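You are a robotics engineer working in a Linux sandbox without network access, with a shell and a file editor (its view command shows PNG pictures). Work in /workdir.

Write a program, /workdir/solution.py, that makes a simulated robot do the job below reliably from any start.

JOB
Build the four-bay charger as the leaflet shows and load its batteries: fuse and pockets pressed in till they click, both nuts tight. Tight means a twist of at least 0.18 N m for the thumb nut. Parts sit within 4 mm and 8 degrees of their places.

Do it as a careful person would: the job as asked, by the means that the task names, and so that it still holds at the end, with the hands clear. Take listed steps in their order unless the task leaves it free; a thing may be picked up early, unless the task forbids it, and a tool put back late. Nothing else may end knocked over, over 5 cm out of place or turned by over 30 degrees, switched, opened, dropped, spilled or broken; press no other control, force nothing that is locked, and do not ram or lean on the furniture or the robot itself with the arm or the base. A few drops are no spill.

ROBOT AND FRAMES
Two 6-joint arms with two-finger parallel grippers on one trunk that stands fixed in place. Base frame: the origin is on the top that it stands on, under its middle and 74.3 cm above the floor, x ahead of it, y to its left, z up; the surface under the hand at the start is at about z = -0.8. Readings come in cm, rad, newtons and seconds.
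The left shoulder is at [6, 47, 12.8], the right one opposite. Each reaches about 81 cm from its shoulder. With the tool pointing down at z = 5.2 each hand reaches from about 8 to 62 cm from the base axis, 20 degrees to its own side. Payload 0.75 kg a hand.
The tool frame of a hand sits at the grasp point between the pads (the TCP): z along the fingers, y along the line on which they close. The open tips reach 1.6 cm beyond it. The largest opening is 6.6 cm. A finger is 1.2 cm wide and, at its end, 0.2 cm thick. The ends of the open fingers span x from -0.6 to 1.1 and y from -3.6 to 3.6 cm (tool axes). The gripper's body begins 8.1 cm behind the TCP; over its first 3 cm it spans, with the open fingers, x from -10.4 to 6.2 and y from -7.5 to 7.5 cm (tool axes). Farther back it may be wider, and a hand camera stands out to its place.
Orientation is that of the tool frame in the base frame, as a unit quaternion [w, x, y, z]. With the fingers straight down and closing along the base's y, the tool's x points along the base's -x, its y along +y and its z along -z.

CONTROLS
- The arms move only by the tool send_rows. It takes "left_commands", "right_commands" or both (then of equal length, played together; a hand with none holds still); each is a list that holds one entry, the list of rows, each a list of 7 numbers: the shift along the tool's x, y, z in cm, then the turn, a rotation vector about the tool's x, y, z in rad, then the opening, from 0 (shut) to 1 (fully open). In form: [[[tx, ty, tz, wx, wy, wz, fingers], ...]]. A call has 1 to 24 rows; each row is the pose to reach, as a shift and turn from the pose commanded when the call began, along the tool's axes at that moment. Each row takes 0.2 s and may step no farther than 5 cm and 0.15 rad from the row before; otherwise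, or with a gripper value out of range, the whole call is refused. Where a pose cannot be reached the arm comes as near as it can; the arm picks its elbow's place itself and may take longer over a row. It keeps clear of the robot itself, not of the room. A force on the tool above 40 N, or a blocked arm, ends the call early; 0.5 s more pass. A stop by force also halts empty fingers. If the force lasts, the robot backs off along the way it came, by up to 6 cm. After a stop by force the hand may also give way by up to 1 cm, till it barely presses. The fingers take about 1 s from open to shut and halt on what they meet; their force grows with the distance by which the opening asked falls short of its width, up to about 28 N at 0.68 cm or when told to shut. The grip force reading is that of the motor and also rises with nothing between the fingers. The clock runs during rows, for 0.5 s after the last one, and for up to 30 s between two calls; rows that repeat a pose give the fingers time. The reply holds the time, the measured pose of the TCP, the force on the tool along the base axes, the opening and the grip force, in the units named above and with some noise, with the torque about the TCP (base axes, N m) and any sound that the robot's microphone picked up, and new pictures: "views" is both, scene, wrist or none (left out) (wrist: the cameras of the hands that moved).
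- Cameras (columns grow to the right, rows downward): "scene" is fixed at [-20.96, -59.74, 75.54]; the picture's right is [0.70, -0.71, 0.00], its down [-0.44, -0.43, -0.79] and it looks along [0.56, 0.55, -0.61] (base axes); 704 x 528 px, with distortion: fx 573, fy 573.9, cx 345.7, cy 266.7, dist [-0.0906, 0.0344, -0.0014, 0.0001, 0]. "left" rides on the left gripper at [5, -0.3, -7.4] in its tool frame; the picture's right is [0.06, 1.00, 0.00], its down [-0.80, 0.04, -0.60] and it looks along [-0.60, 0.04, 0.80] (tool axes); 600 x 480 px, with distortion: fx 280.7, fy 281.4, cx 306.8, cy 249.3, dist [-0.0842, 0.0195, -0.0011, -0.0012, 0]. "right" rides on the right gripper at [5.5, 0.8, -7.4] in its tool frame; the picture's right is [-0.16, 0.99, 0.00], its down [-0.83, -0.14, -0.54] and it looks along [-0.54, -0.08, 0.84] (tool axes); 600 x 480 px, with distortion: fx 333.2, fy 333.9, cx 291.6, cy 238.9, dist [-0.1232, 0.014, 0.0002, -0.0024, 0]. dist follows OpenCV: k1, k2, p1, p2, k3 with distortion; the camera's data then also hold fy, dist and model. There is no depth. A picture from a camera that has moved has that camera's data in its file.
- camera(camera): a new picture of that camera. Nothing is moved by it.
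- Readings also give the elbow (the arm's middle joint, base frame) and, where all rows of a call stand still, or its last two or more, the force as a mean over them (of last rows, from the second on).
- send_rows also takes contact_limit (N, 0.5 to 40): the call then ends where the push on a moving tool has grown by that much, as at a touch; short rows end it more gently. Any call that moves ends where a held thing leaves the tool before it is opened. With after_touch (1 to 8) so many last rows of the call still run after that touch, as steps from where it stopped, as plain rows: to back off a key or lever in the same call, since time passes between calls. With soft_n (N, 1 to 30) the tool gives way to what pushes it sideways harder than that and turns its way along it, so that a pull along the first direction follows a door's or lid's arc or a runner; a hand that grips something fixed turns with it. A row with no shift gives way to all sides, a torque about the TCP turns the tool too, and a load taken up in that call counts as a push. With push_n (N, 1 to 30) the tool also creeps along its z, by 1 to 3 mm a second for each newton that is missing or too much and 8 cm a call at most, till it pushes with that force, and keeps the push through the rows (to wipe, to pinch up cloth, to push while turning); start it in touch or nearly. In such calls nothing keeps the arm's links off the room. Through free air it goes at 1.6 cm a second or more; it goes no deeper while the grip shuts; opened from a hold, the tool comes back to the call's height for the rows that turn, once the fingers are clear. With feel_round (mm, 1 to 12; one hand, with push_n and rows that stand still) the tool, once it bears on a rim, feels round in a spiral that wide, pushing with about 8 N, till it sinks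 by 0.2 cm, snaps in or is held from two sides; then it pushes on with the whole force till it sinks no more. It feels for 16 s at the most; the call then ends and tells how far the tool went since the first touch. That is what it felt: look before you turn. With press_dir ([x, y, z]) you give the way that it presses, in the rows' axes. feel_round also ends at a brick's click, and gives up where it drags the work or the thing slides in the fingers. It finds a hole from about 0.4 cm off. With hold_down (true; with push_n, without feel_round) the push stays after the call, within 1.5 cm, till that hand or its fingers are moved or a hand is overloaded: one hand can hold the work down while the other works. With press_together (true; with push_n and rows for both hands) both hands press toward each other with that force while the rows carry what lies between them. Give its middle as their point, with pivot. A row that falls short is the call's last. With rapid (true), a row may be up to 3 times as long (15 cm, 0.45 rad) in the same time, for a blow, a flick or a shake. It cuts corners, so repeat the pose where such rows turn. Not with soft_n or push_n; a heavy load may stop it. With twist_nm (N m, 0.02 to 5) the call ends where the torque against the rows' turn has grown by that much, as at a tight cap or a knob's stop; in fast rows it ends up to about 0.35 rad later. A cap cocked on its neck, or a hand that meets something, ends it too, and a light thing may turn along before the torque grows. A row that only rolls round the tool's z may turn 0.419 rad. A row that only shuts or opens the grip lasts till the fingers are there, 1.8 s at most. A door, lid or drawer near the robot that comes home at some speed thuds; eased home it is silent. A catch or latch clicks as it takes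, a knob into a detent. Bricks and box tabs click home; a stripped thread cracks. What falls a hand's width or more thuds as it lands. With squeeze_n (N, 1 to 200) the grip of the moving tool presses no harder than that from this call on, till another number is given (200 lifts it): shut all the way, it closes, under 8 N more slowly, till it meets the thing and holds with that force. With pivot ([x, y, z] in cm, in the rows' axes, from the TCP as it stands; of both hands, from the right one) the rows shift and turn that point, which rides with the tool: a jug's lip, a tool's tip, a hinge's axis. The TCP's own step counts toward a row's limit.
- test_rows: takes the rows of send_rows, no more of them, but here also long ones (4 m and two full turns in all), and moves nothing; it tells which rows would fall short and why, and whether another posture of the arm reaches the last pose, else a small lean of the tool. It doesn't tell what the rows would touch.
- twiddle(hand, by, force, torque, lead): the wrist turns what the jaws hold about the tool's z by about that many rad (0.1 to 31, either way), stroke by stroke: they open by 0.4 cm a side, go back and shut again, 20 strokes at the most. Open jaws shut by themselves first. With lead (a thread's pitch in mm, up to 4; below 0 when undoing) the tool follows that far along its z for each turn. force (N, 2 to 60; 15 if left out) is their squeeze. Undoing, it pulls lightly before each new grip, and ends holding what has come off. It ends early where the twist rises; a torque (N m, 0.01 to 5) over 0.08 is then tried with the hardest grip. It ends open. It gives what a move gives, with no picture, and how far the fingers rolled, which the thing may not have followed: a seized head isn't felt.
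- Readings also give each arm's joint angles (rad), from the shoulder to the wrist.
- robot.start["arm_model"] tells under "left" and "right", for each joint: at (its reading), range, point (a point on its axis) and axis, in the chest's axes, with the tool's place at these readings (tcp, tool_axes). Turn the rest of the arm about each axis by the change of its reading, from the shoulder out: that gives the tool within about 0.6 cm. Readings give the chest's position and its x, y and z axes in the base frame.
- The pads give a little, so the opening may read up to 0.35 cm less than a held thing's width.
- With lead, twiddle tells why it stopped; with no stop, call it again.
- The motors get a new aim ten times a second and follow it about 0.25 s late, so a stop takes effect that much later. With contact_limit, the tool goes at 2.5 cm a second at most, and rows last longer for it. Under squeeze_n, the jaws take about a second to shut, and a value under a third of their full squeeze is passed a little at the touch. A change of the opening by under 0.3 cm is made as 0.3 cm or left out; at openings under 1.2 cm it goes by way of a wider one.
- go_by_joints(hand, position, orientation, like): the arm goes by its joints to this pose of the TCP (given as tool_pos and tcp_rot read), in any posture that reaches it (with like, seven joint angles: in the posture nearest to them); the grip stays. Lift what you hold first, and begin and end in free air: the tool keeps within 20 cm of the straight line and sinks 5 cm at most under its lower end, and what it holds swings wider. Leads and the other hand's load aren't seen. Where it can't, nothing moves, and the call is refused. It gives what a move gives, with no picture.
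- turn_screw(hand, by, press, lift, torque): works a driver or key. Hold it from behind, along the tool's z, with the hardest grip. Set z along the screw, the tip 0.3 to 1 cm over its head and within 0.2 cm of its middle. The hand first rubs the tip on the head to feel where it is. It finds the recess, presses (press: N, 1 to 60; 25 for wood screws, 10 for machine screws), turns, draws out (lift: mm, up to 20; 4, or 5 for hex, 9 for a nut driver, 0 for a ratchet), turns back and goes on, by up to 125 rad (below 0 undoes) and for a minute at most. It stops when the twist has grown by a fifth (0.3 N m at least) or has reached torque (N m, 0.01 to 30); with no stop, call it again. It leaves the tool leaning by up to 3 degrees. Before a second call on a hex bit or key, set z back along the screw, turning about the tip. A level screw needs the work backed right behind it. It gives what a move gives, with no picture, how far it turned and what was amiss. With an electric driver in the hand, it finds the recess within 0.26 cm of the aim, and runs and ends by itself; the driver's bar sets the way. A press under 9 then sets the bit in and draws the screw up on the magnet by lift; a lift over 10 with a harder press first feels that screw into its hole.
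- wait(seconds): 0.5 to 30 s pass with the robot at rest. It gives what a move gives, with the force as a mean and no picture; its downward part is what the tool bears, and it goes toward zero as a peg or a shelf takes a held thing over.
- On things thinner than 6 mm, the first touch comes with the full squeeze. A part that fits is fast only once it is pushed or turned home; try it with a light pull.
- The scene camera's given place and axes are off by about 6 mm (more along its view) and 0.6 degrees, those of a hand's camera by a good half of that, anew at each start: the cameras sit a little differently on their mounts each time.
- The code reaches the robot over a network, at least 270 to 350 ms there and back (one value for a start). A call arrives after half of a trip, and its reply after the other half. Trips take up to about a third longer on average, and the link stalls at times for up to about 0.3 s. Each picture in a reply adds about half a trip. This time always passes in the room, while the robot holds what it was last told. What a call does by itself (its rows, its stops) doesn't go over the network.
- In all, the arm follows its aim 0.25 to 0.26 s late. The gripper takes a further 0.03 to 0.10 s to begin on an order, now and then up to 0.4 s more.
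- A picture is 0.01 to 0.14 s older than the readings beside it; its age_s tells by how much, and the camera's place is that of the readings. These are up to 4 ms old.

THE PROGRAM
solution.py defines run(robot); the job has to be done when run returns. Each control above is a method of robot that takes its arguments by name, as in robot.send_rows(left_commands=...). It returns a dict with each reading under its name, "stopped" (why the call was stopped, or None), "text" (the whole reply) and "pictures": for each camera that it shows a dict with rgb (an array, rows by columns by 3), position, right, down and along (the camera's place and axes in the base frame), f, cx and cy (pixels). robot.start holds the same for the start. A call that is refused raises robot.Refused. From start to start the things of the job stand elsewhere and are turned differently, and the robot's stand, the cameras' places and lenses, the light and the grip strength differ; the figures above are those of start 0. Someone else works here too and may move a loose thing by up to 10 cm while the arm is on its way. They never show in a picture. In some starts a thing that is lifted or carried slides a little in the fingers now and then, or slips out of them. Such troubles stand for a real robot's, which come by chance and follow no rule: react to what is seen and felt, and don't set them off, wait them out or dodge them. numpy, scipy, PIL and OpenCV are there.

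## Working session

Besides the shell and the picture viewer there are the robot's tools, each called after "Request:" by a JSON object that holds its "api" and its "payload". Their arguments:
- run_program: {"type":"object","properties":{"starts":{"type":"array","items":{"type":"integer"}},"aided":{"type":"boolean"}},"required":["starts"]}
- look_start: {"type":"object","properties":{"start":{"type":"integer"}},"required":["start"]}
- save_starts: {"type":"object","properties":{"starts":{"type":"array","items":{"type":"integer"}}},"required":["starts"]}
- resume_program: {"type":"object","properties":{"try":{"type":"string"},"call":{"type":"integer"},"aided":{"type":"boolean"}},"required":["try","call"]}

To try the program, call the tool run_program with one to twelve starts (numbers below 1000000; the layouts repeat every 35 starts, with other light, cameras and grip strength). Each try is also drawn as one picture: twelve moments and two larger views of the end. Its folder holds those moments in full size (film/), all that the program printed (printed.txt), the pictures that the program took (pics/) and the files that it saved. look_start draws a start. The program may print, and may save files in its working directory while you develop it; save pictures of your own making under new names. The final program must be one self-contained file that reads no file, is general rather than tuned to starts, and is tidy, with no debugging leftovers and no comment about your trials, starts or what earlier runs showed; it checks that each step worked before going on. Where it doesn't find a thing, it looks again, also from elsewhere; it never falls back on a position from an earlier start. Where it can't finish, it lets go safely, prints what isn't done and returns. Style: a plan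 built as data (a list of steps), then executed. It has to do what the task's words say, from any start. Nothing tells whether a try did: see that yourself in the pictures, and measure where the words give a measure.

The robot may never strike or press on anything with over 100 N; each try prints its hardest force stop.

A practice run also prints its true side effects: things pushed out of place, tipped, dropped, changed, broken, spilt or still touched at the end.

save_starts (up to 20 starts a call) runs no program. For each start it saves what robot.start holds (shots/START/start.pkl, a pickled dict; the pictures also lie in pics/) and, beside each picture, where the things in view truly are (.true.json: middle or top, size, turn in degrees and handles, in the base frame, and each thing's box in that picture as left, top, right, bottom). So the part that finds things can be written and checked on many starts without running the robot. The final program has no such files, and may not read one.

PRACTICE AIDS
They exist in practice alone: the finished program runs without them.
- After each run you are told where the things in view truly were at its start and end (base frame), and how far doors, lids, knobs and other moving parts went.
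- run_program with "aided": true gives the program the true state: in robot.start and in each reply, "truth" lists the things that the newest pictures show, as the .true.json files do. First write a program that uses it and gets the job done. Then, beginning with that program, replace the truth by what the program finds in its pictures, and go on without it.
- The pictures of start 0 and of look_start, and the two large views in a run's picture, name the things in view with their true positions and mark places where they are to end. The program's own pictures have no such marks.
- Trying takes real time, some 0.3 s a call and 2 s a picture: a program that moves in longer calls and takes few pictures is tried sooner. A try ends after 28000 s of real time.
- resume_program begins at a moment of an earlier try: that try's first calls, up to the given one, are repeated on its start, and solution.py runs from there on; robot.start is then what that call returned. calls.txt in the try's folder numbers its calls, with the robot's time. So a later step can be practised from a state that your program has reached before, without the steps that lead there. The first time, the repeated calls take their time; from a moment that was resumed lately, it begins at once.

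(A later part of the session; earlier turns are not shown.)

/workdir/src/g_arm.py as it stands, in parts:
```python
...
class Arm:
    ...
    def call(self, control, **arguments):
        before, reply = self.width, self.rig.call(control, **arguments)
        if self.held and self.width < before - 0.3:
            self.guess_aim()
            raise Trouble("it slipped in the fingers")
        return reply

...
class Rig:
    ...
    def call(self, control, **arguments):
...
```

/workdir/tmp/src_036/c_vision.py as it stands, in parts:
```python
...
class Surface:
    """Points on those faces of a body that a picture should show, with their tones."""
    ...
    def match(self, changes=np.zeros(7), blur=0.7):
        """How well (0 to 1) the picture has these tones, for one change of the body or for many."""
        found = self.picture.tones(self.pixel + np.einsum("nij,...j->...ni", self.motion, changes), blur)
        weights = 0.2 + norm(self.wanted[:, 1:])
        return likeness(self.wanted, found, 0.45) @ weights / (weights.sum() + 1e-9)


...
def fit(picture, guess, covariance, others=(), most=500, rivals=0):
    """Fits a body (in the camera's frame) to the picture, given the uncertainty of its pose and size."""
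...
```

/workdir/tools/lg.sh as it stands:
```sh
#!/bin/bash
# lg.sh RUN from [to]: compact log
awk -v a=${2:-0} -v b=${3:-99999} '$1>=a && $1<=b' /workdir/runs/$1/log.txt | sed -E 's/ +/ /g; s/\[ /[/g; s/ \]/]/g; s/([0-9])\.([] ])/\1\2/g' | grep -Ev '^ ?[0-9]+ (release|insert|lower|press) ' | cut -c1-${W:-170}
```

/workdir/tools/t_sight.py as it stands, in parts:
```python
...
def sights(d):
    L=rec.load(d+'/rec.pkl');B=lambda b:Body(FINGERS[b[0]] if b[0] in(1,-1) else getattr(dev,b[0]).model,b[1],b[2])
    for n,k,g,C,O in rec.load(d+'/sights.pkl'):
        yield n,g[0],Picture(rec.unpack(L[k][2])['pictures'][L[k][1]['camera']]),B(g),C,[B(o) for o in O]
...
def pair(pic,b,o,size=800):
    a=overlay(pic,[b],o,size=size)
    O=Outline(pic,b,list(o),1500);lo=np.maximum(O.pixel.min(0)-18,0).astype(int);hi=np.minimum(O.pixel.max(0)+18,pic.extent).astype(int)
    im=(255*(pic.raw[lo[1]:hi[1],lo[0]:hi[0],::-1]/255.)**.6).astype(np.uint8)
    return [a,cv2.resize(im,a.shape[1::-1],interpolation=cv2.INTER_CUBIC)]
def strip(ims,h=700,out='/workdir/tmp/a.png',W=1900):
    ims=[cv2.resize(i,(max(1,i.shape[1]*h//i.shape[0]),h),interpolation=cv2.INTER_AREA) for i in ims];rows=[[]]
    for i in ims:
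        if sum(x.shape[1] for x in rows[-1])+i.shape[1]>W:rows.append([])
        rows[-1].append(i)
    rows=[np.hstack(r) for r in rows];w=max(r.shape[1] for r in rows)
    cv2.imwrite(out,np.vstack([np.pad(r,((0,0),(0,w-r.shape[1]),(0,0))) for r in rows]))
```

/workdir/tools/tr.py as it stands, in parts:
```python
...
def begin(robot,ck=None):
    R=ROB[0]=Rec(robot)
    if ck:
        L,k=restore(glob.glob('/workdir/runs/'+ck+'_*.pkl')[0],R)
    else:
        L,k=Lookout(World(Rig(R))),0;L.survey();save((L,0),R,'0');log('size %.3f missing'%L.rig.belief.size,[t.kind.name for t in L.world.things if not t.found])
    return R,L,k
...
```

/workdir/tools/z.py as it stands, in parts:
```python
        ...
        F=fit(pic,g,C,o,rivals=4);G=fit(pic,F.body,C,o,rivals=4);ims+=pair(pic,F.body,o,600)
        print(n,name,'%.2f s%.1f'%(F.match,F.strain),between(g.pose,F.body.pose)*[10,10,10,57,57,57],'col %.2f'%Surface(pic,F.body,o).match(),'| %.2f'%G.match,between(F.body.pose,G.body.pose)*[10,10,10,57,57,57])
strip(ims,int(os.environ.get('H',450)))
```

Request:
{"api": "run_program", "payload": {"starts": [6,9,12,14], "aided": true}}

```text
start 6: the program ran to its end; ended at 2080 s after 1022 calls; force stops 2, the hardest at 43 N; side effects: none; picture: runs/037_start6/film.png
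truly, at the start (base frame, cm): charger chassis middle [20.0, 23.6, 2.8], turned -154.0 degrees; power supply middle [37.6, 48.4, 0.9], turned 79.0 degrees; circuit card middle [47.2, 24.2, 1.8], turned 57.0 degrees; circuit card middle [45.3, 21.2, 1.8], turned 57.0 degrees; circuit card middle [43.4, 18.2, 1.8], turned 57.0 degrees; circuit card middle [41.5, 15.2, 1.8], turned 57.0 degrees; cooling fan middle [29.0, 38.9, 1.2], turned -95.0 degrees; capacitor middle [37.6, 33.1, 0.9], turned 167.0 degrees; charger cover middle [52.0, 51.5, 3.0], turned -112.0 degrees; training pack middle [18.2, -6.6, 3.4], turned 56.0 degrees; training pack middle [21.9, -9.2, 3.4], turned 56.0 degrees; training pack middle [25.7, -11.8, 3.4], turned 56.0 degrees; training pack middle [29.5, -14.3, 3.4], turned 56.0 degrees; fuse middle [48.5, 0.3, -0.4], turned -128.0 degrees; thumb nut middle [26.3, 11.6, 0.0], turned -12.0 degrees; thumb nut middle [32.8, 13.1, 0.0], turned 28.0 degrees
truly, at the end (base frame, cm): charger chassis middle [19.6, 24.2, 2.8], turned -154.0 degrees; charger cover middle [19.6, 24.1, 3.8], turned 26.0 degrees; training pack middle [25.3, 21.6, 9.2], turned -155.0 degrees; training pack middle [21.2, 30.0, 9.2], turned -154.0 degrees; training pack middle [18.0, 18.2, 9.2], turned -154.0 degrees; training pack middle [14.0, 26.6, 9.2], turned -154.0 degrees; thumb nut middle [27.4, 28.0, 6.0], turned 45.0 degrees; thumb nut middle [11.7, 20.5, 6.0], turned 63.0 degrees; battery pocket middle [21.3, 30.1, 6.1], turned 26.0 degrees; battery pocket middle [18.0, 18.2, 6.1], turned -154.0 degrees; battery pocket middle [14.0, 26.6, 6.1], turned 26.0 degrees; battery pocket middle [25.3, 21.7, 6.1], turned 25.0 degrees; leaflet middle [53.8, -49.8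, 12.2], turned -100.0 degrees; antenna stand middle [25.2, -53.3, 7.2], turned -40.0 degrees; insulator middle [39.9, -36.6, 0.2], turned -142.0 degrees; copper sleeve middle [20.1, -37.9, 1.7], turned -109.0 degrees
71 One view is left out: the right arm finds no clear way.
410 The nut: it is not to be seen in the fingers.
665 The pocket: it is not to be seen in the fingers.
DONE
cpu 212

start 9: the program ran to its end; ended at 2610 s after 1238 calls; force stops 0; side effects: none; picture: runs/037_start9/film.png
truly, at the start (base frame, cm): charger chassis middle [20.4, -3.9, 3.0], turned -35.0 degrees; power supply middle [26.5, -19.4, 1.1], turned -3.0 degrees; circuit card middle [40.9, -1.6, 1.9], turned -103.0 degrees; circuit card middle [40.0, -5.0, 1.9], turned 75.0 degrees; circuit card middle [39.9, -7.3, 1.9], turned -106.0 degrees; circuit card middle [38.3, -11.6, 1.9], turned 75.0 degrees; cooling fan middle [35.7, -41.8, 1.3], turned 39.0 degrees; capacitor middle [42.6, -25.8, 1.1], turned -166.0 degrees; charger cover middle [42.4, 26.1, 3.1], turned -95.0 degrees; training pack middle [22.0, -34.8, 3.5], turned 96.0 degrees; training pack middle [26.4, -34.4, 3.5], turned 96.0 degrees; training pack middle [30.7, -34.0, 3.5], turned 96.0 degrees; training pack middle [35.1, -33.5, 3.5], turned 96.0 degrees; fuse middle [40.8, -40.4, -0.1], turned -76.0 degrees; thumb nut middle [2.8, -32.9, 0.2], turned -162.0 degrees; thumb nut middle [1.3, -20.6, 0.2], turned -91.0 degrees
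truly, at the end (base frame, cm): charger chassis middle [21.5, -6.7, 3.0], turned -34.0 degrees; charger cover middle [21.5, -6.6, 3.9], turned -34.0 degrees; training pack middle [27.3, -5.1, 9.1], turned -33.0 degrees; training pack middle [15.8, -8.2, 9.1], turned -35.0 degrees; training pack middle [20.8, -0.7, 9.1], turned -33.0 degrees; training pack middle [22.3, -12.6, 9.1], turned -34.0 degrees; thumb nut middle [28.5, -11.4, 6.0], turned 16.0 degrees; thumb nut middle [14.6, -2.0, 6.0], turned -59.0 degrees; battery pocket middle [15.8, -8.1, 6.1], turned 146.0 degrees; battery pocket middle [20.8, -0.7, 6.1], turned 146.0 degrees; battery pocket middle [27.3, -5.0, 6.1], turned -34.0 degrees; battery pocket middle [22.3, -12.5, 6.1], turned -34.0 degrees; knurled collar middle [33.4, -51.0, 0.2], turned 50.0 degrees; loading coil middle [42.8, -51.9, 2.0], turned 71.0 degrees; battery holder middle [28.5, -34.2, 0.5], turned 6.0 degrees; cross hub middle [23.2, -54.4, 0.4], turned -100.0 degrees
354 The fuse: it is not to be seen in the fingers.
452 The nut: it is not to be seen in the fingers.
776 The nut: it slipped in the fingers.
802 The nut: the work is not where it was.
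803 The nut: it slipped in the fingers.
DONE
cpu 260

start 12: the program ran to its end; ended at 2148 s after 1048 calls; force stops 0; side effects: none; picture: runs/037_start12/film.png
truly, at the start (base frame, cm): charger chassis middle [22.0, 6.9, 3.6], turned -85.0 degrees; power supply middle [12.1, 33.3, 1.6], turned -141.0 degrees; circuit card middle [33.1, 19.0, 2.5], turned 104.0 degrees; circuit card middle [33.9, 15.6, 2.5], turned 104.0 degrees; circuit card middle [34.8, 12.1, 2.5], turned 106.0 degrees; circuit card middle [34.4, 9.7, 2.5], turned 101.0 degrees; cooling fan middle [19.1, -8.0, 1.9], turned -21.0 degrees; capacitor middle [9.4, -8.5, 1.6], turned 67.0 degrees; charger cover middle [36.3, 43.5, 3.7], turned 173.0 degrees; training pack middle [25.8, -25.7, 4.2], turned 90.0 degrees; training pack middle [30.3, -25.7, 4.2], turned 90.0 degrees; training pack middle [34.9, -25.7, 4.2], turned 90.0 degrees; fuse middle [30.0, -6.7, 0.3], turned 149.0 degrees; thumb nut middle [35.5, -16.2, 0.7], turned -18.0 degrees; battery pocket middle [1.6, 12.8, 1.1], turned 42.0 degrees; battery pocket middle [26.7, 33.0, 1.1], turned -21.0 degrees
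truly, at the end (base frame, cm): charger chassis middle [21.2, 8.0, 3.6], turned -80.0 degrees; charger cover middle [21.2, 8.0, 4.5], turned 100.0 degrees; training pack middle [26.4, 4.9, 9.9], turned -80.0 degrees; training pack middle [15.8, 11.3, 9.9], turned -80.0 degrees; training pack middle [17.3, 3.3, 9.9], turned -80.0 degrees; training pack middle [25.0, 12.7, 9.9], turned -81.0 degrees; thumb nut middle [16.2, -35.1, 0.7], turned -57.0 degrees; thumb nut middle [19.7, 16.6, 6.7], turned 150.0 degrees; battery pocket middle [15.9, 11.2, 6.8], turned -80.0 degrees; battery pocket middle [17.3, 3.2, 6.8], turned 100.0 degrees; battery pocket middle [25.1, 12.8, 6.8], turned -81.0 degrees; battery pocket middle [26.5, 4.8, 6.8], turned 100.0 degrees; loading coil middle [34.6, -40.4, 2.4], turned 131.0 degrees; knurled collar middle [28.6, -44.1, 0.6], turned 78.0 degrees; insulator middle [40.6, -46.3, 0.8], turned -42.0 degrees; clamp disc middle [25.6, -50.5, 0.6], turned -71.0 degrees
220 The power supply: the left arm does not get there.
570 The nut: no grip brings it to its seat.
GAVE UP at step 10 the nut could not be fitted
721 The pocket: it is not to be seen in the fingers.
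933 The pack: it slipped in the fingers.
988 The pack: it is not where it was.
DONE
cpu 259

start 14: the program ran to its end; ended at 2344 s after 1134 calls; force stops 0; side effects: none; picture: runs/037_start14/film.png
truly, at the start (base frame, cm): charger chassis middle [18.2, -0.1, 3.6], turned -177.0 degrees; power supply middle [26.5, -20.3, 1.5], turned -80.0 degrees; circuit card middle [40.8, 2.6, 2.4], turned 116.0 degrees; circuit card middle [42.5, -0.8, 2.4], turned 116.0 degrees; circuit card middle [43.1, -3.3, 2.4], turned 117.0 degrees; circuit card middle [44.4, -6.7, 2.4], turned 120.0 degrees; cooling fan middle [17.7, -23.1, 1.8], turned -98.0 degrees; capacitor middle [13.4, -18.7, 1.5], turned 173.0 degrees; charger cover middle [43.3, 24.3, 3.7], turned -86.0 degrees; training pack middle [44.4, -31.9, 4.2], turned 121.0 degrees; training pack middle [48.5, -29.3, 4.2], turned 123.0 degrees; training pack middle [52.6, -26.7, 4.2], turned 123.0 degrees; training pack middle [56.7, -24.1, 4.2], turned 125.0 degrees; fuse middle [27.6, -31.3, 0.2], turned -43.0 degrees; thumb nut middle [50.4, -0.2, 0.5], turned 33.0 degrees; thumb nut middle [40.6, -40.4, 0.5], turned -152.0 degrees
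truly, at the end (base frame, cm): charger chassis middle [18.7, 0.0, 3.6], turned -179.0 degrees; charger cover middle [18.7, 0.0, 4.6], turned 0.0 degrees; training pack middle [23.1, -4.8, 10.3], turned -180.0 degrees; training pack middle [23.0, 5.1, 10.3], turned -179.0 degrees; training pack middle [14.4, -4.9, 10.3], turned -180.0 degrees; training pack middle [14.2, 4.9, 10.3], turned 180.0 degrees; thumb nut middle [9.4, -0.1, 6.9], turned 151.0 degrees; thumb nut middle [28.0, 0.1, 6.9], turned 64.0 degrees; battery pocket middle [14.4, -4.9, 7.1], turned 0.0 degrees; battery pocket middle [23.0, -4.9, 7.1], turned -180.0 degrees; battery pocket middle [23.0, 5.0, 7.1], turned 0.0 degrees; battery pocket middle [14.3, 5.0, 7.1], turned -179.0 degrees; cross hub middle [29.0, -50.7, 0.5], turned -46.0 degrees; knurled collar middle [36.1, -51.3, 0.3], turned 60.0 degrees; loading coil middle [47.8, -42.3, 2.1], turned 123.0 degrees; copper sleeve middle [35.0, -61.1, 2.2], turned -63.0 degrees
699 The nut: the fingers came down on something.
936 The pocket: it is not to be seen in the fingers.
DONE
cpu 203
```

```bash
cd /workdir/tools && export OMP_NUM_THREADS=1; for s in 6 9 12 14; do echo == $s; W=140 ./lg.sh 037_start$s | grep -B4 -E '!!|40 N' | grep -Ev 'settle|^--' | awk '!/no grip/ || !n++' | head -$((s==12?36:28)); done
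```

```text
== 6
 71 !! One view is left out: the right arm finds no clear way.
 71 !! One view is left out: the right arm finds no clear way.
 71 !! One view is left out: the right arm finds no clear way.
 71 !! One view is left out: the right arm finds no clear way.
 71 !! One view is left out: the right arm finds no clear way.
 366 sight l chassis ok 0.59 n233 s0.8 [0.2 -0.1 -0 -0 0 -0] T[-5 0 -9] t0
 366 sight r chassis ok 0.70 n347 s0.8 [-0 0.1 0 0 -0 0.1] T[-5 0 -9] t0
 366 sight r fuse ok 0.63 n74 s1.1 [0 1 -0.5 3.1 0 0] T[-5 0 -1] t1
 366 sight l fuse ok 0.52 n175 s1.1 [-0.1 -0.1 0 -0.6 0 -0] T[-5 0 -1] t1
 367 >> send_rows heard: snap / stopped in row 6 (left hand): the force on the tool passed its limit at 40 N (the readings are from after th
 408 grasp [-0.3 0 0.5 -0 0.2 0] w2.19
 410 sight l nut FAIL 0.40 n278 s1.1 [0 0 0 0 0 0] T[-5 0 -1] t2
 410 sight l nut FAIL 0.40 n268 s0.9 [0 0 0 0 0 0] T[-5 0 -1] t2
 410 !! The nut: it is not to be seen in the fingers.
 659 grasp [-0.9 0 1.1 -0 -0.1 -0] w3.16
 661 sight l pocket ok 0.60 n365 s1.2 [-0.1 1 0.3 -0.6 0.7 -0.8] 
 665 sight l pocket FAIL 0.39 n364 s1.0 [0 0 0 0 0 0] 
 665 sight l pocket FAIL 0.39 n363 s0.5 [0 0 0 0 0 0] 
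 665 !! The pocket: it is not to be seen in the fingers.
 729 grasp [-0.4 0 1.2 -0 -0 -0] w3.16
 731 sight l pocket ok 0.64 n495 s1.1 [1.3 1.5 0.3 0.2 -0.1 0] 
 734 sight l pocket FAIL 0.41 n489 s1.0 [0 0 0 0 0 0] 
 734 sight l pocket FAIL 0.41 n489 s0.5 [0 0 0 0 0 0] 
 734 !! The pocket: it is not to be seen in the fingers.
== 9
 354 sight r chassis ok 0.52 n237 s1.1 [0.2 -0.2 0 -0 -0 -0] T[0 0 -7] t0
 354 sight r fuse FAIL 0.38 n206 s0.8 [0 0 0 0 0 0] T[-1 1 2] t1
 354 sight r fuse FAIL 0.39 n206 s0.4 [0 0 0 0 0 0] T[-1 1 2] t1
 354 !! The fuse: it is not to be seen in the fingers.
 450 grasp [0.6 0 -0.1 0 0.1 -0] w2.18
 452 sight r nut FAIL 0.42 n225 s0.6 [0 0 0 0 0 0] T[0 1 1] t0
 452 sight r nut FAIL 0.41 n235 s0.3 [0 0 0 0 0 0] T[0 1 1] t0
 452 !! The nut: it is not to be seen in the fingers.
 773 grasp [0.7 0 1 0 -0 0] w2.11
 775 sight r nut ok 0.44 n368 s1.2 [0.1 -0.3 0.9 -2.9 0.6 -0.2] T[-2 0 6] t5
 776 >> send_rows stopped in row 4 (right hand): the held thing left the tool; the commanded pose is now the measured one
 776 !! The nut: it slipped in the fingers.
 798 grasp [0.2 0 1.1 -0 0.2 -0] w2.14
 800 sight r nut ok 0.63 n237 s1.0 [-0.2 1.2 -0.3 3.3 0.1 0.3] T[-1 0 2] t5
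 802 sight r cover FAIL 0.16 n245 s3.0 [0 0 0 0 0 0] T[-12 5 -15] t11
 802 !! The nut: the work is not where it was.
 803 >> send_rows stopped in row 6 (right hand): the held thing left the tool; the commanded pose is now the measured one
 803 !! The nut: it slipped in the fingers.
== 12
 215 CARRY power supply left final from [12 33] tilt 0 0 w3.95 cost 5.6
 218 sight l power supply ok 0.85 n518 s0.4 [-0.3 -0.3 -0 0.2 0 -0.1] T[3 -3 0] t0
 220 >> send_rows left hand out of reach, approached as far as the arm can: row 6 (row 6: the arm would meet the robot's body; short by 0.7 
 220 !! The power supply: the left arm does not get there.
 570 sight r nut ok 0.82 n108 s0.7 [-0 -0.1 -0 -0.5 -2.8 -0.1] T[1 -3 1] t0
 570 sight l nut ok 0.75 n196 s1.0 [0.6 0 0.5 0.5 0.5 -0.4] T[2 -4 2] t0
 570 check [0.5 -0.1 0.5 0 -2.3 -0.5] F[0 -1 -3] w4.32
 570 STEP 10
 570 !! The nut: no grip brings it to its seat.
 586 search 0.80 [16 -35 1] [-0 0 1] T[-2 -2 -2] t0 | 0.80 [16 -35 1] [0 0 1] T[-2 -2 -2] t0
 716 grasp [0.1 0 0.6 0 -0.1 0] w3.17
 718 sight l pocket ok 0.56 n437 s0.8 [0.9 1.5 0 -0.1 -0.3 -0.4] 
 721 sight l pocket FAIL 0.19 n425 s1.0 [0 0 0 0 0 0] 
 721 sight l pocket FAIL 0.38 n406 s3.8 [0 0 0 0 0 0] 
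 721 !! The pocket: it is not to be seen in the fingers.
 930 grasp [-0.7 0 1.2 0 -0.1 0] w1.41
 932 sight r pack ok 0.63 n298 s1.2 [-0.5 0.4 1.4 0.5 2.4 -0.4] T[-2 -6 0] t0
 933 >> send_rows stopped in row 4 (right hand): the held thing left the tool; the commanded pose is now the measured one
 933 !! The pack: it slipped in the fingers.
 980 dip 0.44 [-0.2 0.5 3.4 1.1 0.1 0.3] F[0 -7 17] w5.82
 981 dip 0.30 [-0.2 1 3.1 1.9 0.1 0.4] F[-3 -8 24] w5.82
 984 CARRY pack right final from [17 -18] tilt 15 15 w1.44 cost 3.5
 988 sight r pack FAIL 0.18 n473 s2.6 [0 0 0 0 0 0] T[33 -7 30] t90
 988 !! The pack: it is not where it was.
== 14
 691 sight l cover ok 0.67 n220 s0.7 [0 -0 -0 -0 0 -0] T[2 0 -1] t0
 693 dip 0.58 
 695 roll 3.0 tw 0.19 [-1 -6 1] 2.39 [2.1 0.5 3.5 -0.1 -0.1 141.9] 
 698 sight l cover ok 0.56 n319 s2.8 [-0 -0 -0 0 0 -0] T[2 1 -1] t0
 699 !! The nut: the fingers came down on something.
 931 grasp [-0.8 -0 0.2 0 0.1 -0] w3.36
 933 sight l pocket ok 0.49 n383 s1.5 [-1.2 2.8 -0.3 -0.1 1.2 3.1] 
 936 sight l pocket FAIL 0.41 n367 s1.7 [0 0 0 0 0 0] 
 936 sight l pocket FAIL 0.40 n371 s0.9 [0 0 0 0 0 0] 
 936 !! The pocket: it is not to be seen in the fingers.
```

```bash
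cd /workdir/tools && export OMP_NUM_THREADS=1 && cat > zz.py <<'E'
"""zooms from several runs: python zz.py RUN:call[:NAME[:k]] ... (overlay | plain)"""
from t_sight import *
rows=[]
for a in sys.argv[1:]:
    w=a.split(':');got=[s for s in sights('/workdir/runs/'+w[0].replace('_','_start'),int(w[1])) if len(w)<3 or s[1]==w[2]]
    n,name,pic,g,C,o=got[int(w[3]) if len(w)>3 else -1]
    F=fit(pic,g,C,o,rivals=4);print(a,name,'%.2f s%.1f n%d'%(F.match,F.strain,F.points),'col %.2f'%Surface(pic,F.body,o).match())
    rows.append(np.hstack([cv2.resize(i,(360,360)) for i in pair(pic,F.body,o,600)]))
rows+=[0*rows[0]]*(len(rows)%2);cv2.imwrite('/workdir/tmp/a.png',np.vstack([np.hstack(rows[i:i+2]) for i in range(0,len(rows),2)]))
E
cat t_sight.py | head -30; sed -n '/^def edge/,$p' ../src/c_vision.py | head -5; grep -n "^def \|^class " ../src/c_vision.py
```

```text
from dev import *
import rec,dev
def sights(d):
    L=rec.load(d+'/rec.pkl');B=lambda b:Body(FINGERS[b[0]] if b[0] in(1,-1) else getattr(dev,b[0]).model,b[1],b[2])
    for n,k,g,C,O in rec.load(d+'/sights.pkl'):
        yield n,g[0],Picture(rec.unpack(L[k][2])['pictures'][L[k][1]['camera']]),B(g),C,[B(o) for o in O]
if __name__=='__main__':
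  R=np.random.default_rng(0)
  for d in sys.argv[2:]:
    out=d[-8:]
    for n,name,pic,g,C,O in sights(d):
        if name not in sys.argv[1]:continue
        t0=time.time();F=fit(pic,g,C,O,rivals=4);dt=time.time()-t0;good=0
        for i in range(5):
            G=fit(pic,F.body.changed(square_root(C)@R.normal(size=7)*.7),C,O,rivals=4)
            good+=norm(G.body.points(g.model.corners)-F.body.points(g.model.corners)).max()<.12
        out+=' %d:%.2f/%.1f/%d'%(n,F.match,F.strain,good)
    print(out,'%.2fs'%dt)

def pair(pic,b,o,size=800):
    a=overlay(pic,[b],o,size=size)
    O=Outline(pic,b,list(o),1500);lo=np.maximum(O.pixel.min(0)-18,0).astype(int);hi=np.minimum(O.pixel.max(0)+18,pic.extent).astype(int)
    im=(255*(pic.raw[lo[1]:hi[1],lo[0]:hi[0],::-1]/255.)**.6).astype(np.uint8)
    return [a,cv2.resize(im,a.shape[1::-1],interpolation=cv2.INTER_CUBIC)]
def strip(ims,h=700,out='/workdir/tmp/a.png',W=1900):
    ims=[cv2.resize(i,(max(1,i.shape[1]*h//i.shape[0]),h),interpolation=cv2.INTER_AREA) for i in ims];rows=[[]]
    for i in ims:
        if sum(x.shape[1] for x in rows[-1])+i.shape[1]>W:rows.append([])
        rows[-1].append(i)
    rows=[np.hstack(r) for r in rows];w=max(r.shape[1] for r in rows)
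6:class Body:
30:def tones(colours):
38:def likeness(wanted, found, leeway):
44:class Picture:
91:def smoothed(picture, blur):
95:def cast(bodies, rays, up=Z):
113:def contrast(first, second):
118:def motions(body, points, slopes):
124:class Surface:
145:class Outline:
220:class Fit:
236:def square_root(covariance):
241:def distinct(changes, scores, scale, count):
250:def search(picture, outline, surface, root):
272:def refine(picture, guess, root, change, others, most):
292:def fit(picture, guess, covariance, others=(), most=500, rivals=0):
```

```bash
cd /workdir/tools && export OMP_NUM_THREADS=1 && sed -i 's/^def sights(d):/def sights(d,only=None):/; s/^        yield n,g\[0\]/        if only in(None,n):yield n,g[0]/' t_sight.py && sed -n 28,302p ../src/c_vision.py && python zz.py 037_6:410:NUT 037_6:665 037_12:721 037_14:936 037_9:354:FUSE 037_9:452
```

```text
def tones(colours):
    """Lightness and two hues of colours given as multiples of the table's."""
    red, green, blue = np.moveaxis(colours, -1, 0)
    light = (red + green + blue) / 3
    return np.stack([1.6 * (light - 1) / (light + 1), 2 * (red - green) / (light + 0.3),
                     (red + green - 2 * blue) / (light + 0.3)], -1).astype(np.float32)


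def likeness(wanted, found, leeway):
    """How alike (0 to 1) tones are, if their lightness may differ by about `leeway`."""
    hue, miss = norm(wanted[..., 1:]), wanted - found
    return np.exp(-0.5 * ((miss[..., 0] / leeway) ** 2 + (norm(miss[..., 1:]) / (0.12 + 0.45 * hue)) ** 2))


class Picture:
    """One camera picture with its lens."""

    def __init__(self, data):
        self.raw = np.ascontiguousarray(data["rgb"], np.uint8)
        self.focal = np.array([data["f"], data.get("fy", data["f"])], float)
        self.centre = np.array([data["cx"], data["cy"]], float)
        self.lens = np.array(data.get("dist", np.zeros(5)), float)
        self.extent = np.array(self.raw.shape[1::-1])
        left, _, right = np.linalg.svd(np.array([data["right"], data["down"], data["along"]], float).T)
        self.read_pose = pose(data["position"], left @ right)
        self.up, self.white = self.read_pose[2, :3], np.array(TABLE, float)

    def project(self, points):
        depth = np.maximum(points[..., 2], 1e-3)
        x, y = points[..., 0] / depth, points[..., 1] / depth
        k1, k2, p1, p2, k3 = self.lens
        r2 = np.minimum(x * x + y * y, 3.0)
        radial = 1 + r2 * (k1 + r2 * (k2 + r2 * k3)) + 2 * (p1 * np.clip(y, -2, 2) + p2 * np.clip(x, -2, 2))
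        return np.stack([x * radial + p2 * r2, y * radial + p1 * r2], -1) * self.focal + self.centre

    def slopes(self, points):
        """How the points' pixels move with the points: n x 2 x 3."""
        moved = self.project(points[:, None] + 1e-3 * np.eye(3)) - self.project(points)[:, None]
        return moved.transpose(0, 2, 1) * 1e3

    def rays(self, pixels):
        pixels = np.asarray(pixels, float)
        rays = np.concatenate([(pixels - self.centre) / self.focal, np.ones_like(pixels[..., :1])], -1)
        for _ in range(12):
            rays[..., :2] += (pixels - self.project(rays)) / self.focal
        return unit(rays)

    def holds(self, pixels, margin=3):
        return ((pixels >= margin) & (pixels <= self.extent - 1 - margin)).all(-1)

    def colours(self, pixels, blur=0.7):
        flat = np.asarray(pixels, np.float32).reshape(-1, 2)
        grid = np.resize(flat, (len(flat) // 256 + 1, 256, 2))
        found = cv2.remap(smoothed(self, blur), grid, None, cv2.INTER_LINEAR, borderMode=cv2.BORDER_REPLICATE)
        return found.reshape(-1, 3)[:len(flat)].reshape(*np.shape(pixels)[:-1], 3)

    def tones(self, pixels, blur=0.7):
        return tones(self.colours(pixels, blur) / self.white)


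def smoothed(picture, blur):
    return cv2.GaussianBlur(picture.raw.astype(np.float32), (0, 0), blur)


def cast(bodies, rays, up=Z):
    """Distance, colour, normal and body number of what unit rays from the origin meet first."""
    far, owner = np.full(len(rays), 1e3), np.full(len(rays), -1)
    colour, normal = np.tile(np.array(TABLE, float), (len(rays), 1)), np.zeros((len(rays), 3))
    for number, body in enumerate(bodies):
        middle, axes = body.middle, body.pose[:3, :3]
        beyond = middle @ middle - body.radius ** 2
        near = np.flatnonzero(rays @ middle > math.sqrt(beyond)) if beyond > 0 else np.arange(len(rays))
        if len(near):
            ray, hit_far, hit_colour, hit_normal = body.model.cast(
                -body.pose[:3, 3] @ axes / body.size, rays[near] @ axes)
            first = hit_far * body.size < far[near[ray]]
            ray = near[ray[first]]
            far[ray], normal[ray], owner[ray] = hit_far[first] * body.size, hit_normal[first] @ axes.T, number
            colour[ray] = hit_colour[first] * (0.68 + 0.32 * np.maximum(normal[ray] @ up, 0))[:, None]
    return far, colour, normal, owner


def contrast(first, second):
    """The step from one colour to another, much the same in any light."""
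    return (second - first) / ((first + second).mean(-1, keepdims=True) / 2 + 25) / math.sqrt(3)


def motions(body, points, slopes):
    """How the pixels of points on a body move with its shift, turn and size: n x 2 x 7."""
    local, shift = (points - body.pose[:3, 3]) @ body.pose[:3, :3], slopes @ body.pose[:3, :3]
    return np.concatenate([shift, np.cross(local[:, None], shift), shift @ local[:, :, None] / body.size], 2)


class Surface:
    """Points on those faces of a body that a picture should show, with their tones."""

    def __init__(self, picture, body, others, most=900):
        pixels = picture.project(body.points(body.model.corners))
        pixels = np.random.default_rng(0).uniform(pixels.min(0), pixels.max(0), (900, 2))
        rays = picture.rays(pixels)
        far, colours, _, owner = cast([body], rays, picture.up)
        shown = np.flatnonzero((owner == 0) & picture.holds(pixels) & (cast(others, rays)[0] > far))
        self.picture, self.share, shown = picture, len(shown) / max((owner == 0).sum(), 1), shown[:most]
        self.area, self.wanted = np.ptp(pixels, axis=0).prod() * np.mean(owner == 0), tones(colours[shown] / TABLE)
        self.pixel, self.point = pixels[shown], rays[shown] * far[shown, None]
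        self.motion = motions(body, self.point, picture.slopes(self.point))

    def match(self, changes=np.zeros(7), blur=0.7):
        """How well (0 to 1) the picture has these tones, for one change of the body or for many."""
        found = self.picture.tones(self.pixel + np.einsum("nij,...j->...ni", self.motion, changes), blur)
        weights = 0.2 + norm(self.wanted[:, 1:])
        return likeness(self.wanted, found, 0.45) @ weights / (weights.sum() + 1e-9)


class Outline:
    """Points on those edges of a body that a picture should show."""

    def __init__(self, picture, body, others, most=500):
        model, axes = body.model, body.pose[:3, :3]
        eye = -body.pose[:3, 3] @ axes / body.size
        facing = model.edge_sides[..., :3] @ eye + model.edge_sides[..., 3] > 0
        edges = np.flatnonzero(np.where(model.sharp, facing.any(1), facing.sum(1) == 1))
        ends = body.points(model.corners[model.edge_ends[edges]])
        lengths = norm(unit(ends[:, 0]) - unit(ends[:, 1])) * picture.focal[0]
        marks = np.arange(0.5, lengths.sum(), max(1.5, lengths.sum() / (12 * most)))
        which = np.searchsorted(np.cumsum(lengths), marks)
        share = (np.cumsum(lengths)[which] - marks) / lengths[which]
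        course = ends[which, 1] - ends[which, 0]
        self.edge, self.share, self.course = edges[which], share, unit(course)
        self.point = ends[which, 0] + share[:, None] * course
        self.pixel = picture.project(self.point)
        shown = np.flatnonzero(picture.holds(self.pixel) & (self.point[:, 2] > 1))
        self.keep(shown[::len(shown) // (2 * most) + 1])
        self.slope = picture.slopes(self.point)
        along = unit(np.einsum("nij,nj->ni", self.slope, self.course))
        self.across = along[:, ::-1] * (1, -1)
        self.judge(body, others, picture.up)
        self.motion = motions(body, self.point, self.slope)
        self.pull = np.einsum("ni,nij->nj", self.across, self.motion)

    def __len__(self):
        return len(self.point)

    def keep(self, chosen):
        for name, values in vars(self).items():
            setattr(self, name, values[chosen])

    def judge(self, body, others, up):
        """Drops hidden points and seams, and notes the colour step to expect at the rest."""
        aside = np.zeros_like(self.point)
        aside[:, :2] = np.linalg.solve(self.slope[:, :, :2], self.across[:, :, None])[..., 0]
        probes = self.point + np.array([-2.5, -0.1, 0.1, 2.5])[:, None, None] * aside
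        far, colour, normal, owner = (found.reshape(4, len(self), *found.shape[1:])
                                      for found in cast([body, *others], unit(probes).reshape(-1, 3), up))
        distance = norm(self.point)
        step = contrast(colour[1], colour[2])
        self.clear = (norm(step) > 0.45) | (norm(step - step.mean(1, keepdims=True)) > 0.3)
        self.step = np.where(self.clear[:, None], unit(step), unit(np.ones(3)))
        self.usual = np.where(self.clear, 0.25 * np.minimum(norm(step), 1), 0.08)
        shown = (far[1:3].min(0) > distance - 0.12) & (owner[1:3] == 0).any(0)
        shown &= ~((owner > 0) & (far < distance - 1.0)).any(0)
        folded = ((normal[1] * normal[2]).sum(1) < 0.7) | (np.abs(far[1] - far[2]) > 0.3)
        beside = np.stack([contrast(colour[0], colour[1]), contrast(colour[2], colour[3])])
        rival = np.where(self.clear, (beside * self.step).sum(2), norm(beside)).max(0) > 0.4
        self.keep(shown & ~rival & (self.clear | folded | (norm(step) > 0.2)))

    def strength(self, steps):
        """How much colour steps (points x any x 3) look like the expected edges, from 0 to 1."""
        size = np.einsum("nmk,nk->nm", steps, self.step.astype(steps.dtype))
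        size = np.where(self.clear[:, None], np.maximum(size, 0), size) ** 2
        return size / (size + self.usual[:, None] ** 2)

    @property
    def worth(self):
        return np.where(self.clear, 1.0, 0.4)

    def peaks(self, picture, reach):
        """Offsets and strengths of the picture's edges along each point's normal."""
        offsets = np.arange(-reach - 1.5, reach + 1.6, 0.5)
        line = picture.colours(self.pixel[:, None] + offsets[:, None] * self.across[:, None])
        rise = np.abs(np.einsum("nmk,nk->nm", line[:, 4:] - line[:, :-4], self.step))
        before, here, after = rise[:, :-2], rise[:, 1:-1], rise[:, 2:]
        top = (here > before) & (here >= after)
        fine = 0.25 * (after - before) / np.maximum(2 * here - before - after, 1e-6)
        strength = self.strength(contrast(line[:, :-6], line[:, 6:]))
        return offsets[3:-3] + np.where(top, fine, 0), np.where(top, strength, 0)


@dataclass
class Fit:
    """A fitted body, what the picture tells of its pose and size, and how well it matches."""
    body: Body
    information: np.ndarray
    gradient: np.ndarray
    match: float
    points: int
    strain: float

    def told(self, guess, slack):
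        """Information and gradient at the guess, if the fit itself may be off by `slack`."""
        change = np.append(between(guess.pose, self.body.pose), self.body.size - guess.size)
        weaken = np.linalg.inv(np.eye(7) + self.information @ slack)
        return weaken @ self.information, weaken @ (self.gradient + self.information @ change)


def square_root(covariance):
    values, vectors = np.linalg.eigh(covariance)
    return vectors * np.sqrt(np.maximum(values, 1e-12))


def distinct(changes, scores, scale, count):
    """The best changes that lie apart by more than 1, once multiplied by `scale`."""
    changes, chosen = changes[np.argsort(-scores)], []
    while len(changes) and len(chosen) < count:
        chosen.append(changes[0])
        changes = changes[norm((changes - changes[0]) @ scale) > 1]
    return np.array(chosen)


def search(picture, outline, surface, root):
    """Looks over the whole uncertainty for changes that lay the outline on the picture's edges, the best first."""
    motion = outline.motion @ root
    values, vectors = np.linalg.eigh((outline.pull @ root).T @ (outline.pull @ root) / len(outline))
    reach = np.sqrt(np.maximum(values, 1e-9))
    widest = min(2.0 ** round(math.log2(max(reach[-1] / 3, 1))), 4.0)
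    random = np.random.default_rng(0)
    count = int(np.clip(25 * np.prod(np.maximum(1.6 * reach / widest, 1)), 100, 2500))
    tries = (random.normal(size=(count, 7)) * random.uniform(0.3, 1.5, (count, 1)) * (reach > 0.4 * widest)) @ vectors.T
    for blur in [blur for blur in (4.0, 2.0, 2.0, 1.0, 1.0) if blur <= widest]:
        pixels = (outline.pixel[:, None] + (motion @ tries.T).transpose(0, 2, 1)).astype(np.float32)
        aside = (1.2 * blur * outline.across[:, None]).astype(np.float32)
        steps = contrast(picture.colours(pixels - aside, blur), picture.colours(pixels + aside, blur))
        scores = outline.worth @ outline.strength(steps / 2) / outline.worth.sum() - 0.004 * norm(tries) ** 2
        scores += 0.6 * surface.match(tries @ root.T, blur)
        best = distinct(tries, scores, vectors * reach / (1 + 0.5 * blur), 10)
        scatter = np.where(reach > 0.2 * blur, np.minimum(0.6 * blur / reach, 0.6), 0)
        tries = np.repeat(best, 30, 0)
        tries = np.concatenate([best, tries + (random.normal(size=tries.shape) * scatter) @ vectors.T])
    return best


def refine(picture, guess, root, change, others, most):
    """Draws the outline of the changed guess onto the nearest edges."""
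    for widths in ((2.5, 2.5, 1.8, 1.8, 1.2), (1.5, 1.2, 1.0, 1.0), (1.0, 0.8, 0.8)):
        start, outline = change, Outline(picture, guess.changed(root @ change), others, most)
        if len(outline) < 8:
            return Fit(guess, np.zeros((7, 7)), np.zeros(7), 0.0, 0, 0.0)
        offsets, strengths = outline.peaks(picture, 2 * widths[0] + 1)
        pull, rows = outline.pull @ root, np.arange(len(outline))
        trust = outline.worth / (0.35 + 0.1 * np.bincount(outline.edge)[outline.edge])
        for width in widths:
            support = strengths * np.exp(-0.5 * ((offsets - (pull @ (change - start))[:, None]) / width) ** 2)
            best = support.argmax(1)
            offset, weight = offsets[rows, best], support[rows, best] * trust / width ** 2
            change = start + np.linalg.solve((pull.T * weight) @ pull + np.eye(7), pull.T @ (weight * offset) - start)
    miss = offset - pull @ (change - start)
    match = outline.worth @ (strengths[rows, best] * np.exp(-0.5 * (miss / 1.2) ** 2)) / outline.worth.sum()
    return Fit(guess.changed(root @ change), (outline.pull.T * weight) @ outline.pull,
               outline.pull.T @ (weight * miss), float(match), len(outline), float(norm(change)))


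def fit(picture, guess, covariance, others=(), most=500, rivals=0):
    """Fits a body (in the camera's frame) to the picture, given the uncertainty of its pose and size."""
    root, starts = square_root(covariance), [np.zeros(7)]
    outline = Outline(picture, guess, others, 150)
    if len(outline) >= 8 and np.mean(norm(outline.pull @ root)) > 1.2:
        found = search(picture, outline, Surface(picture, guess, others, 80), root)
        starts = [found[0], *starts, *found[1:]][:1 + rivals]
    return max((refine(picture, guess, root, start, others, most) for start in starts),
               key=lambda result: result.match - 0.006 * result.strain ** 2)


037_6:410:NUT NUT 0.38 s0.7 n264 col 0.26
037_6:665 POCKET 0.39 s0.5 n364 col 0.38
037_12:721 POCKET 0.44 s4.7 n426 col 0.67
037_14:936 POCKET 0.41 s0.8 n368 col 0.75
037_9:354:FUSE FUSE 0.39 s0.4 n206 col 0.55
037_9:452 NUT 0.42 s0.3 n231 col 0.48
```

View /workdir/tmp/a.png

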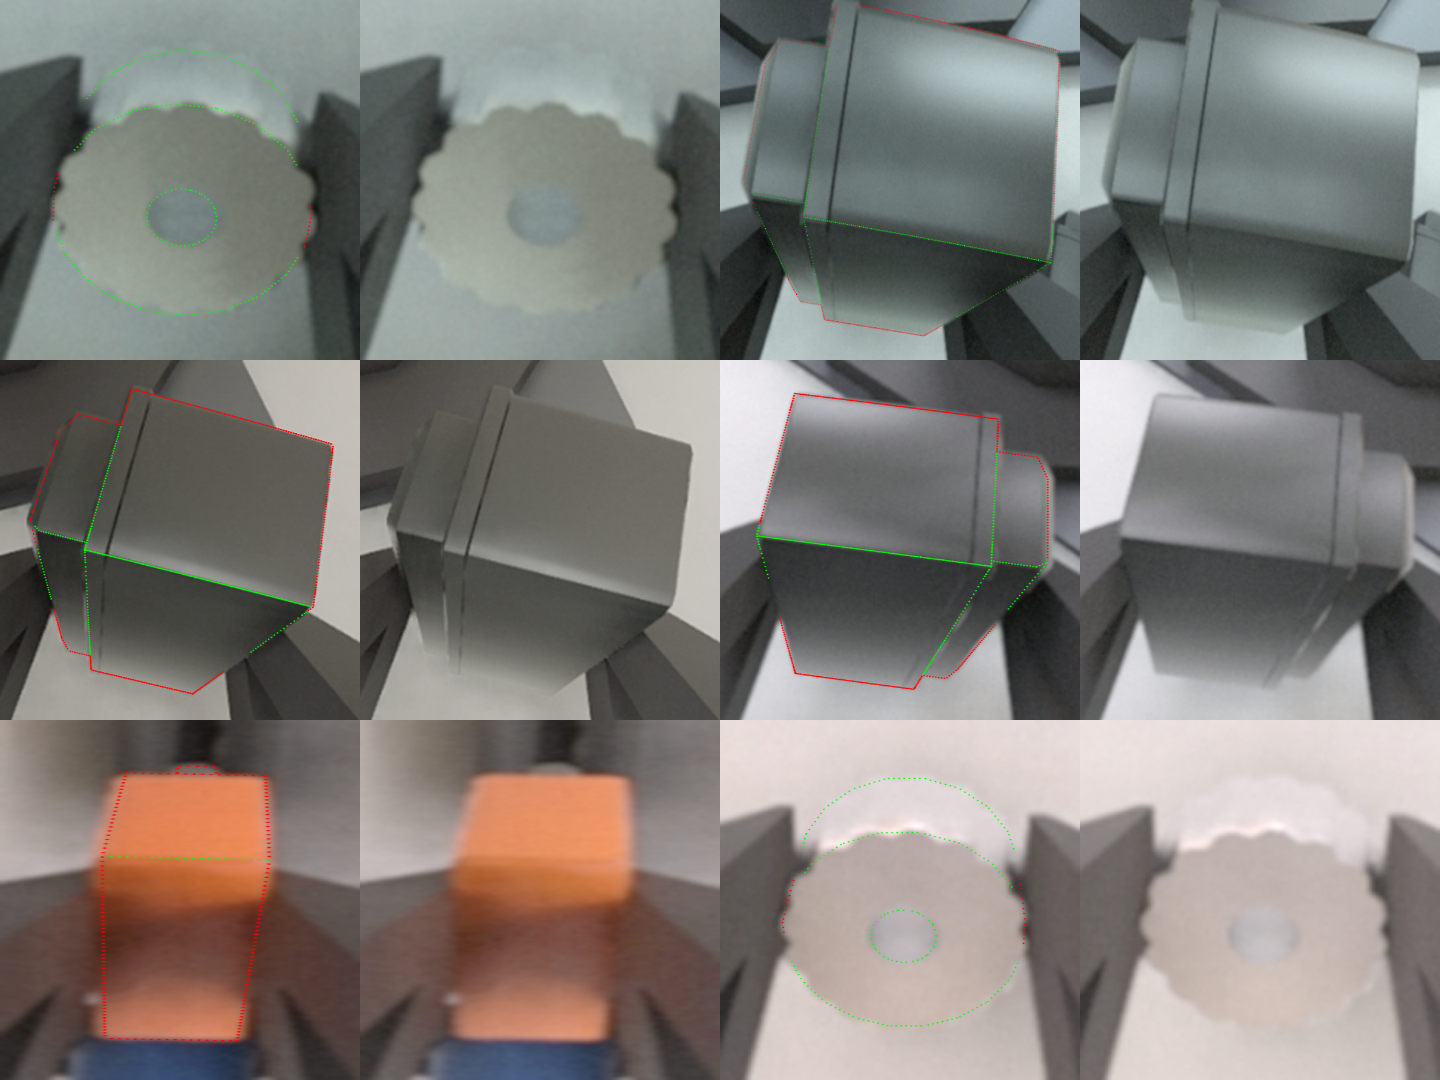

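```bash
cd /workdir/tools && export OMP_NUM_THREADS=1 && W=120 ./lg.sh 037_start9 | awk '/STEP 10/{p=1} /STEP 11/{p=0} p' | grep -Ev 'settle|stud FAIL' | awk '$1<776' | awk '!/sight r cover ok/ || n++%4==0' | tail -64
```

```text
 610 STEP 10
 613 CARRY nut right via [9 -25] from [3 -33] tilt 17 15 w2.21 cost 8.2
 619 sight r nut ok 0.80 n132 s0.3 [-0.1 1 -0 0 -0 -0.1] T[0 1 1] t0
 622 grasp [1.3 0 1 -0 0.1 0] w2.14
 624 sight r nut ok 0.61 n206 s1.3 [0 1.4 -0.1 5.8 -0.2 -0.1] T[0 1 1] t2
 626 sight r nut ok 0.58 n199 s0.7 [0 0.5 -1.1 -0.7 0 0.1] T[0 0 0] t4
 629 dip 0.15 [0.1 -0.9 0.2 -0.1 0.1 0.1] F[1 1 11] w2.14
 632 CARRY nut right final from [9 -26] tilt 0 0 w2.21 cost 3.8
 634 sight r nut ok 0.63 n179 s0.7 [0.5 -1.2 0.1 0.1 0 -1] T[-1 0 0] t0
 637 grasp [-0.4 0 0.3 0 -0 -0] w2.14
 639 sight r nut ok 0.46 n236 s1.1 [-0.1 2.2 0.1 1.4 0.1 0.4] T[0 1 0] t0
 641 sight r cover ok 0.54 n271 s1.4 [0 -0 -0 -0 0 -0] T[-1 1 1] t0
 641 sight r stud ok 0.84 n24 s1.3 [0.3 -0.1 0 0 0 0] 
 641 sight r nut ok 0.60 n243 s0.7 [-0.1 -0.7 0.2 -1.5 0.1 0.4] T[-1 1 0] t1
 647 sight r nut ok 0.63 n238 s0.3 [0 0.3 -0.1 0.5 -0 0.1] T[0 1 0] t1
 649 dip 1.09 [0.2 0.5 14.5 0.3 -0 -0.2] F[0 -1 1] w2.14
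 650 dip 0.35 0.08 [-0.1 -0 10.6 -0.2 -0.1 -0.2] F[-2 -3 3] w2.14
 651 dip 0.35 0.13 [-0.3 0.6 6.2 -0.5 -0 -0.1] F[-2 -1 0] w2.11
 652 sight r nut ok 0.64 n238 s0.6 [-0.1 -0 0.1 -0.5 0.1 0.3] T[-1 0 1] t0
 658 roll 3.0 tw 0.07 [2 2 -0] 2.14 [0.9 -1.1 1 -0 -0.1 85.7] 
 661 sight r cover ok 0.50 n290 s1.3 [-0 -0 -0 -0 0 0] T[0 1 1] t0
 664 roll 3.0 tw 0.06 [-1 -2 -2] 2.18 [0.3 -1.5 -0.6 -0.2 -0 85.2] 
 670 roll 3.0 tw 0.04 [0 -0 -1] 2.14 [1.6 -0.7 0.2 -0 0.1 85.6] 
 676 roll 3.0 tw -0.03 [4 5 -1] 2.11 [-0.2 0.2 0 -0.3 -0.3 84.8] 
 682 roll 3.0 tw 0.01 [-3 -7 1] 2.18 [-0.2 -1.2 0.8 0.1 0.1 84.6] 
 685 sight r cover ok 0.50 n290 s0.9 [-0 0 0 -0 0 0] T[-1 0 1] t0
 688 roll 3.0 tw 0.06 [3 5 -1] 2.18 [0.7 -0.3 1.3 0.2 -0.1 84.3] 
 694 roll 3.0 tw 0.03 [4 6 1] 2.11 [1.2 -0.8 -0.1 -0 0.1 84.3] 
 700 roll 3.0 tw 0.02 [2 2 0] 2.14 [1.4 -1 0.8 0 0 83.8] 
 706 roll 3.0 tw 0.06 [2 5 -1] 2.18 [1.3 -0.4 0.6 0.1 0.2 83.5] 
 709 sight r cover ok 0.48 n285 s1.0 [-0 -0 -0 -0 0 0] T[-1 1 1] t0
 712 roll 3.0 tw 0.08 [2 2 -2] 2.14 [-0.2 -0.7 0 -0.3 -0.2 83.4] 
 718 roll 3.0 tw 0.05 [1 0 -2] 2.14 [-0.1 -2 -0.2 -0 -0.1 83.2] 
 724 roll 3.0 tw 0.03 [-1 -4 1] 2.18 [0.9 -1.3 1.7 0.1 0.4 83.2] 
 730 roll 3.0 tw 0.01 [3 6 -1] 2.18 [0.8 1.1 1.5 -0.2 -0.2 82.5] 
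 733 sight r cover ok 0.51 n290 s1.0 [-0 -0 -0 -0 0 0] T[-1 0 1] t0
 736 >> send_rows stopped in row 7 (right hand): the torque grew by the amount asked; the commanded pose is now the meas
 736 roll 3.0 tw -0.20 [-1 -1 0] 2.11 [-0.2 -0.2 -0.3 -0.1 -0.1 -11.6] 
 751 tighten 0.31 
 751 screw [0 0 0 0 0 0] F[0 -1 0] w2.11
 755 sight r nut ok 0.82 n154 s2.9 [-1.3 1 1.4 3.5 7.4 1] T[-1 1 3] t0
 768 study True [0.3 0 19.6 80.8 160.4 0.5] F[0 -9 0] w6.60 T[-1 0 6] t0
 768 check [0.3 0 19.6 80.8 160.4 0.5] F[0 -9 0] w6.60
 768 CARRY nut right via [27 3] from [27 -10] tilt 1 0 w2.21 cost 31.9
 770 sight r nut ok 0.57 n260 s1.7 [-0.6 -0.4 0.1 -1.7 1.9 -0.5] T[-1 0 6] t0
 773 grasp [0.7 0 1 0 -0 0] w2.11
 775 sight r nut ok 0.44 n368 s1.2 [0.1 -0.3 0.9 -2.9 0.6 -0.2] T[-2 0 6] t5
```

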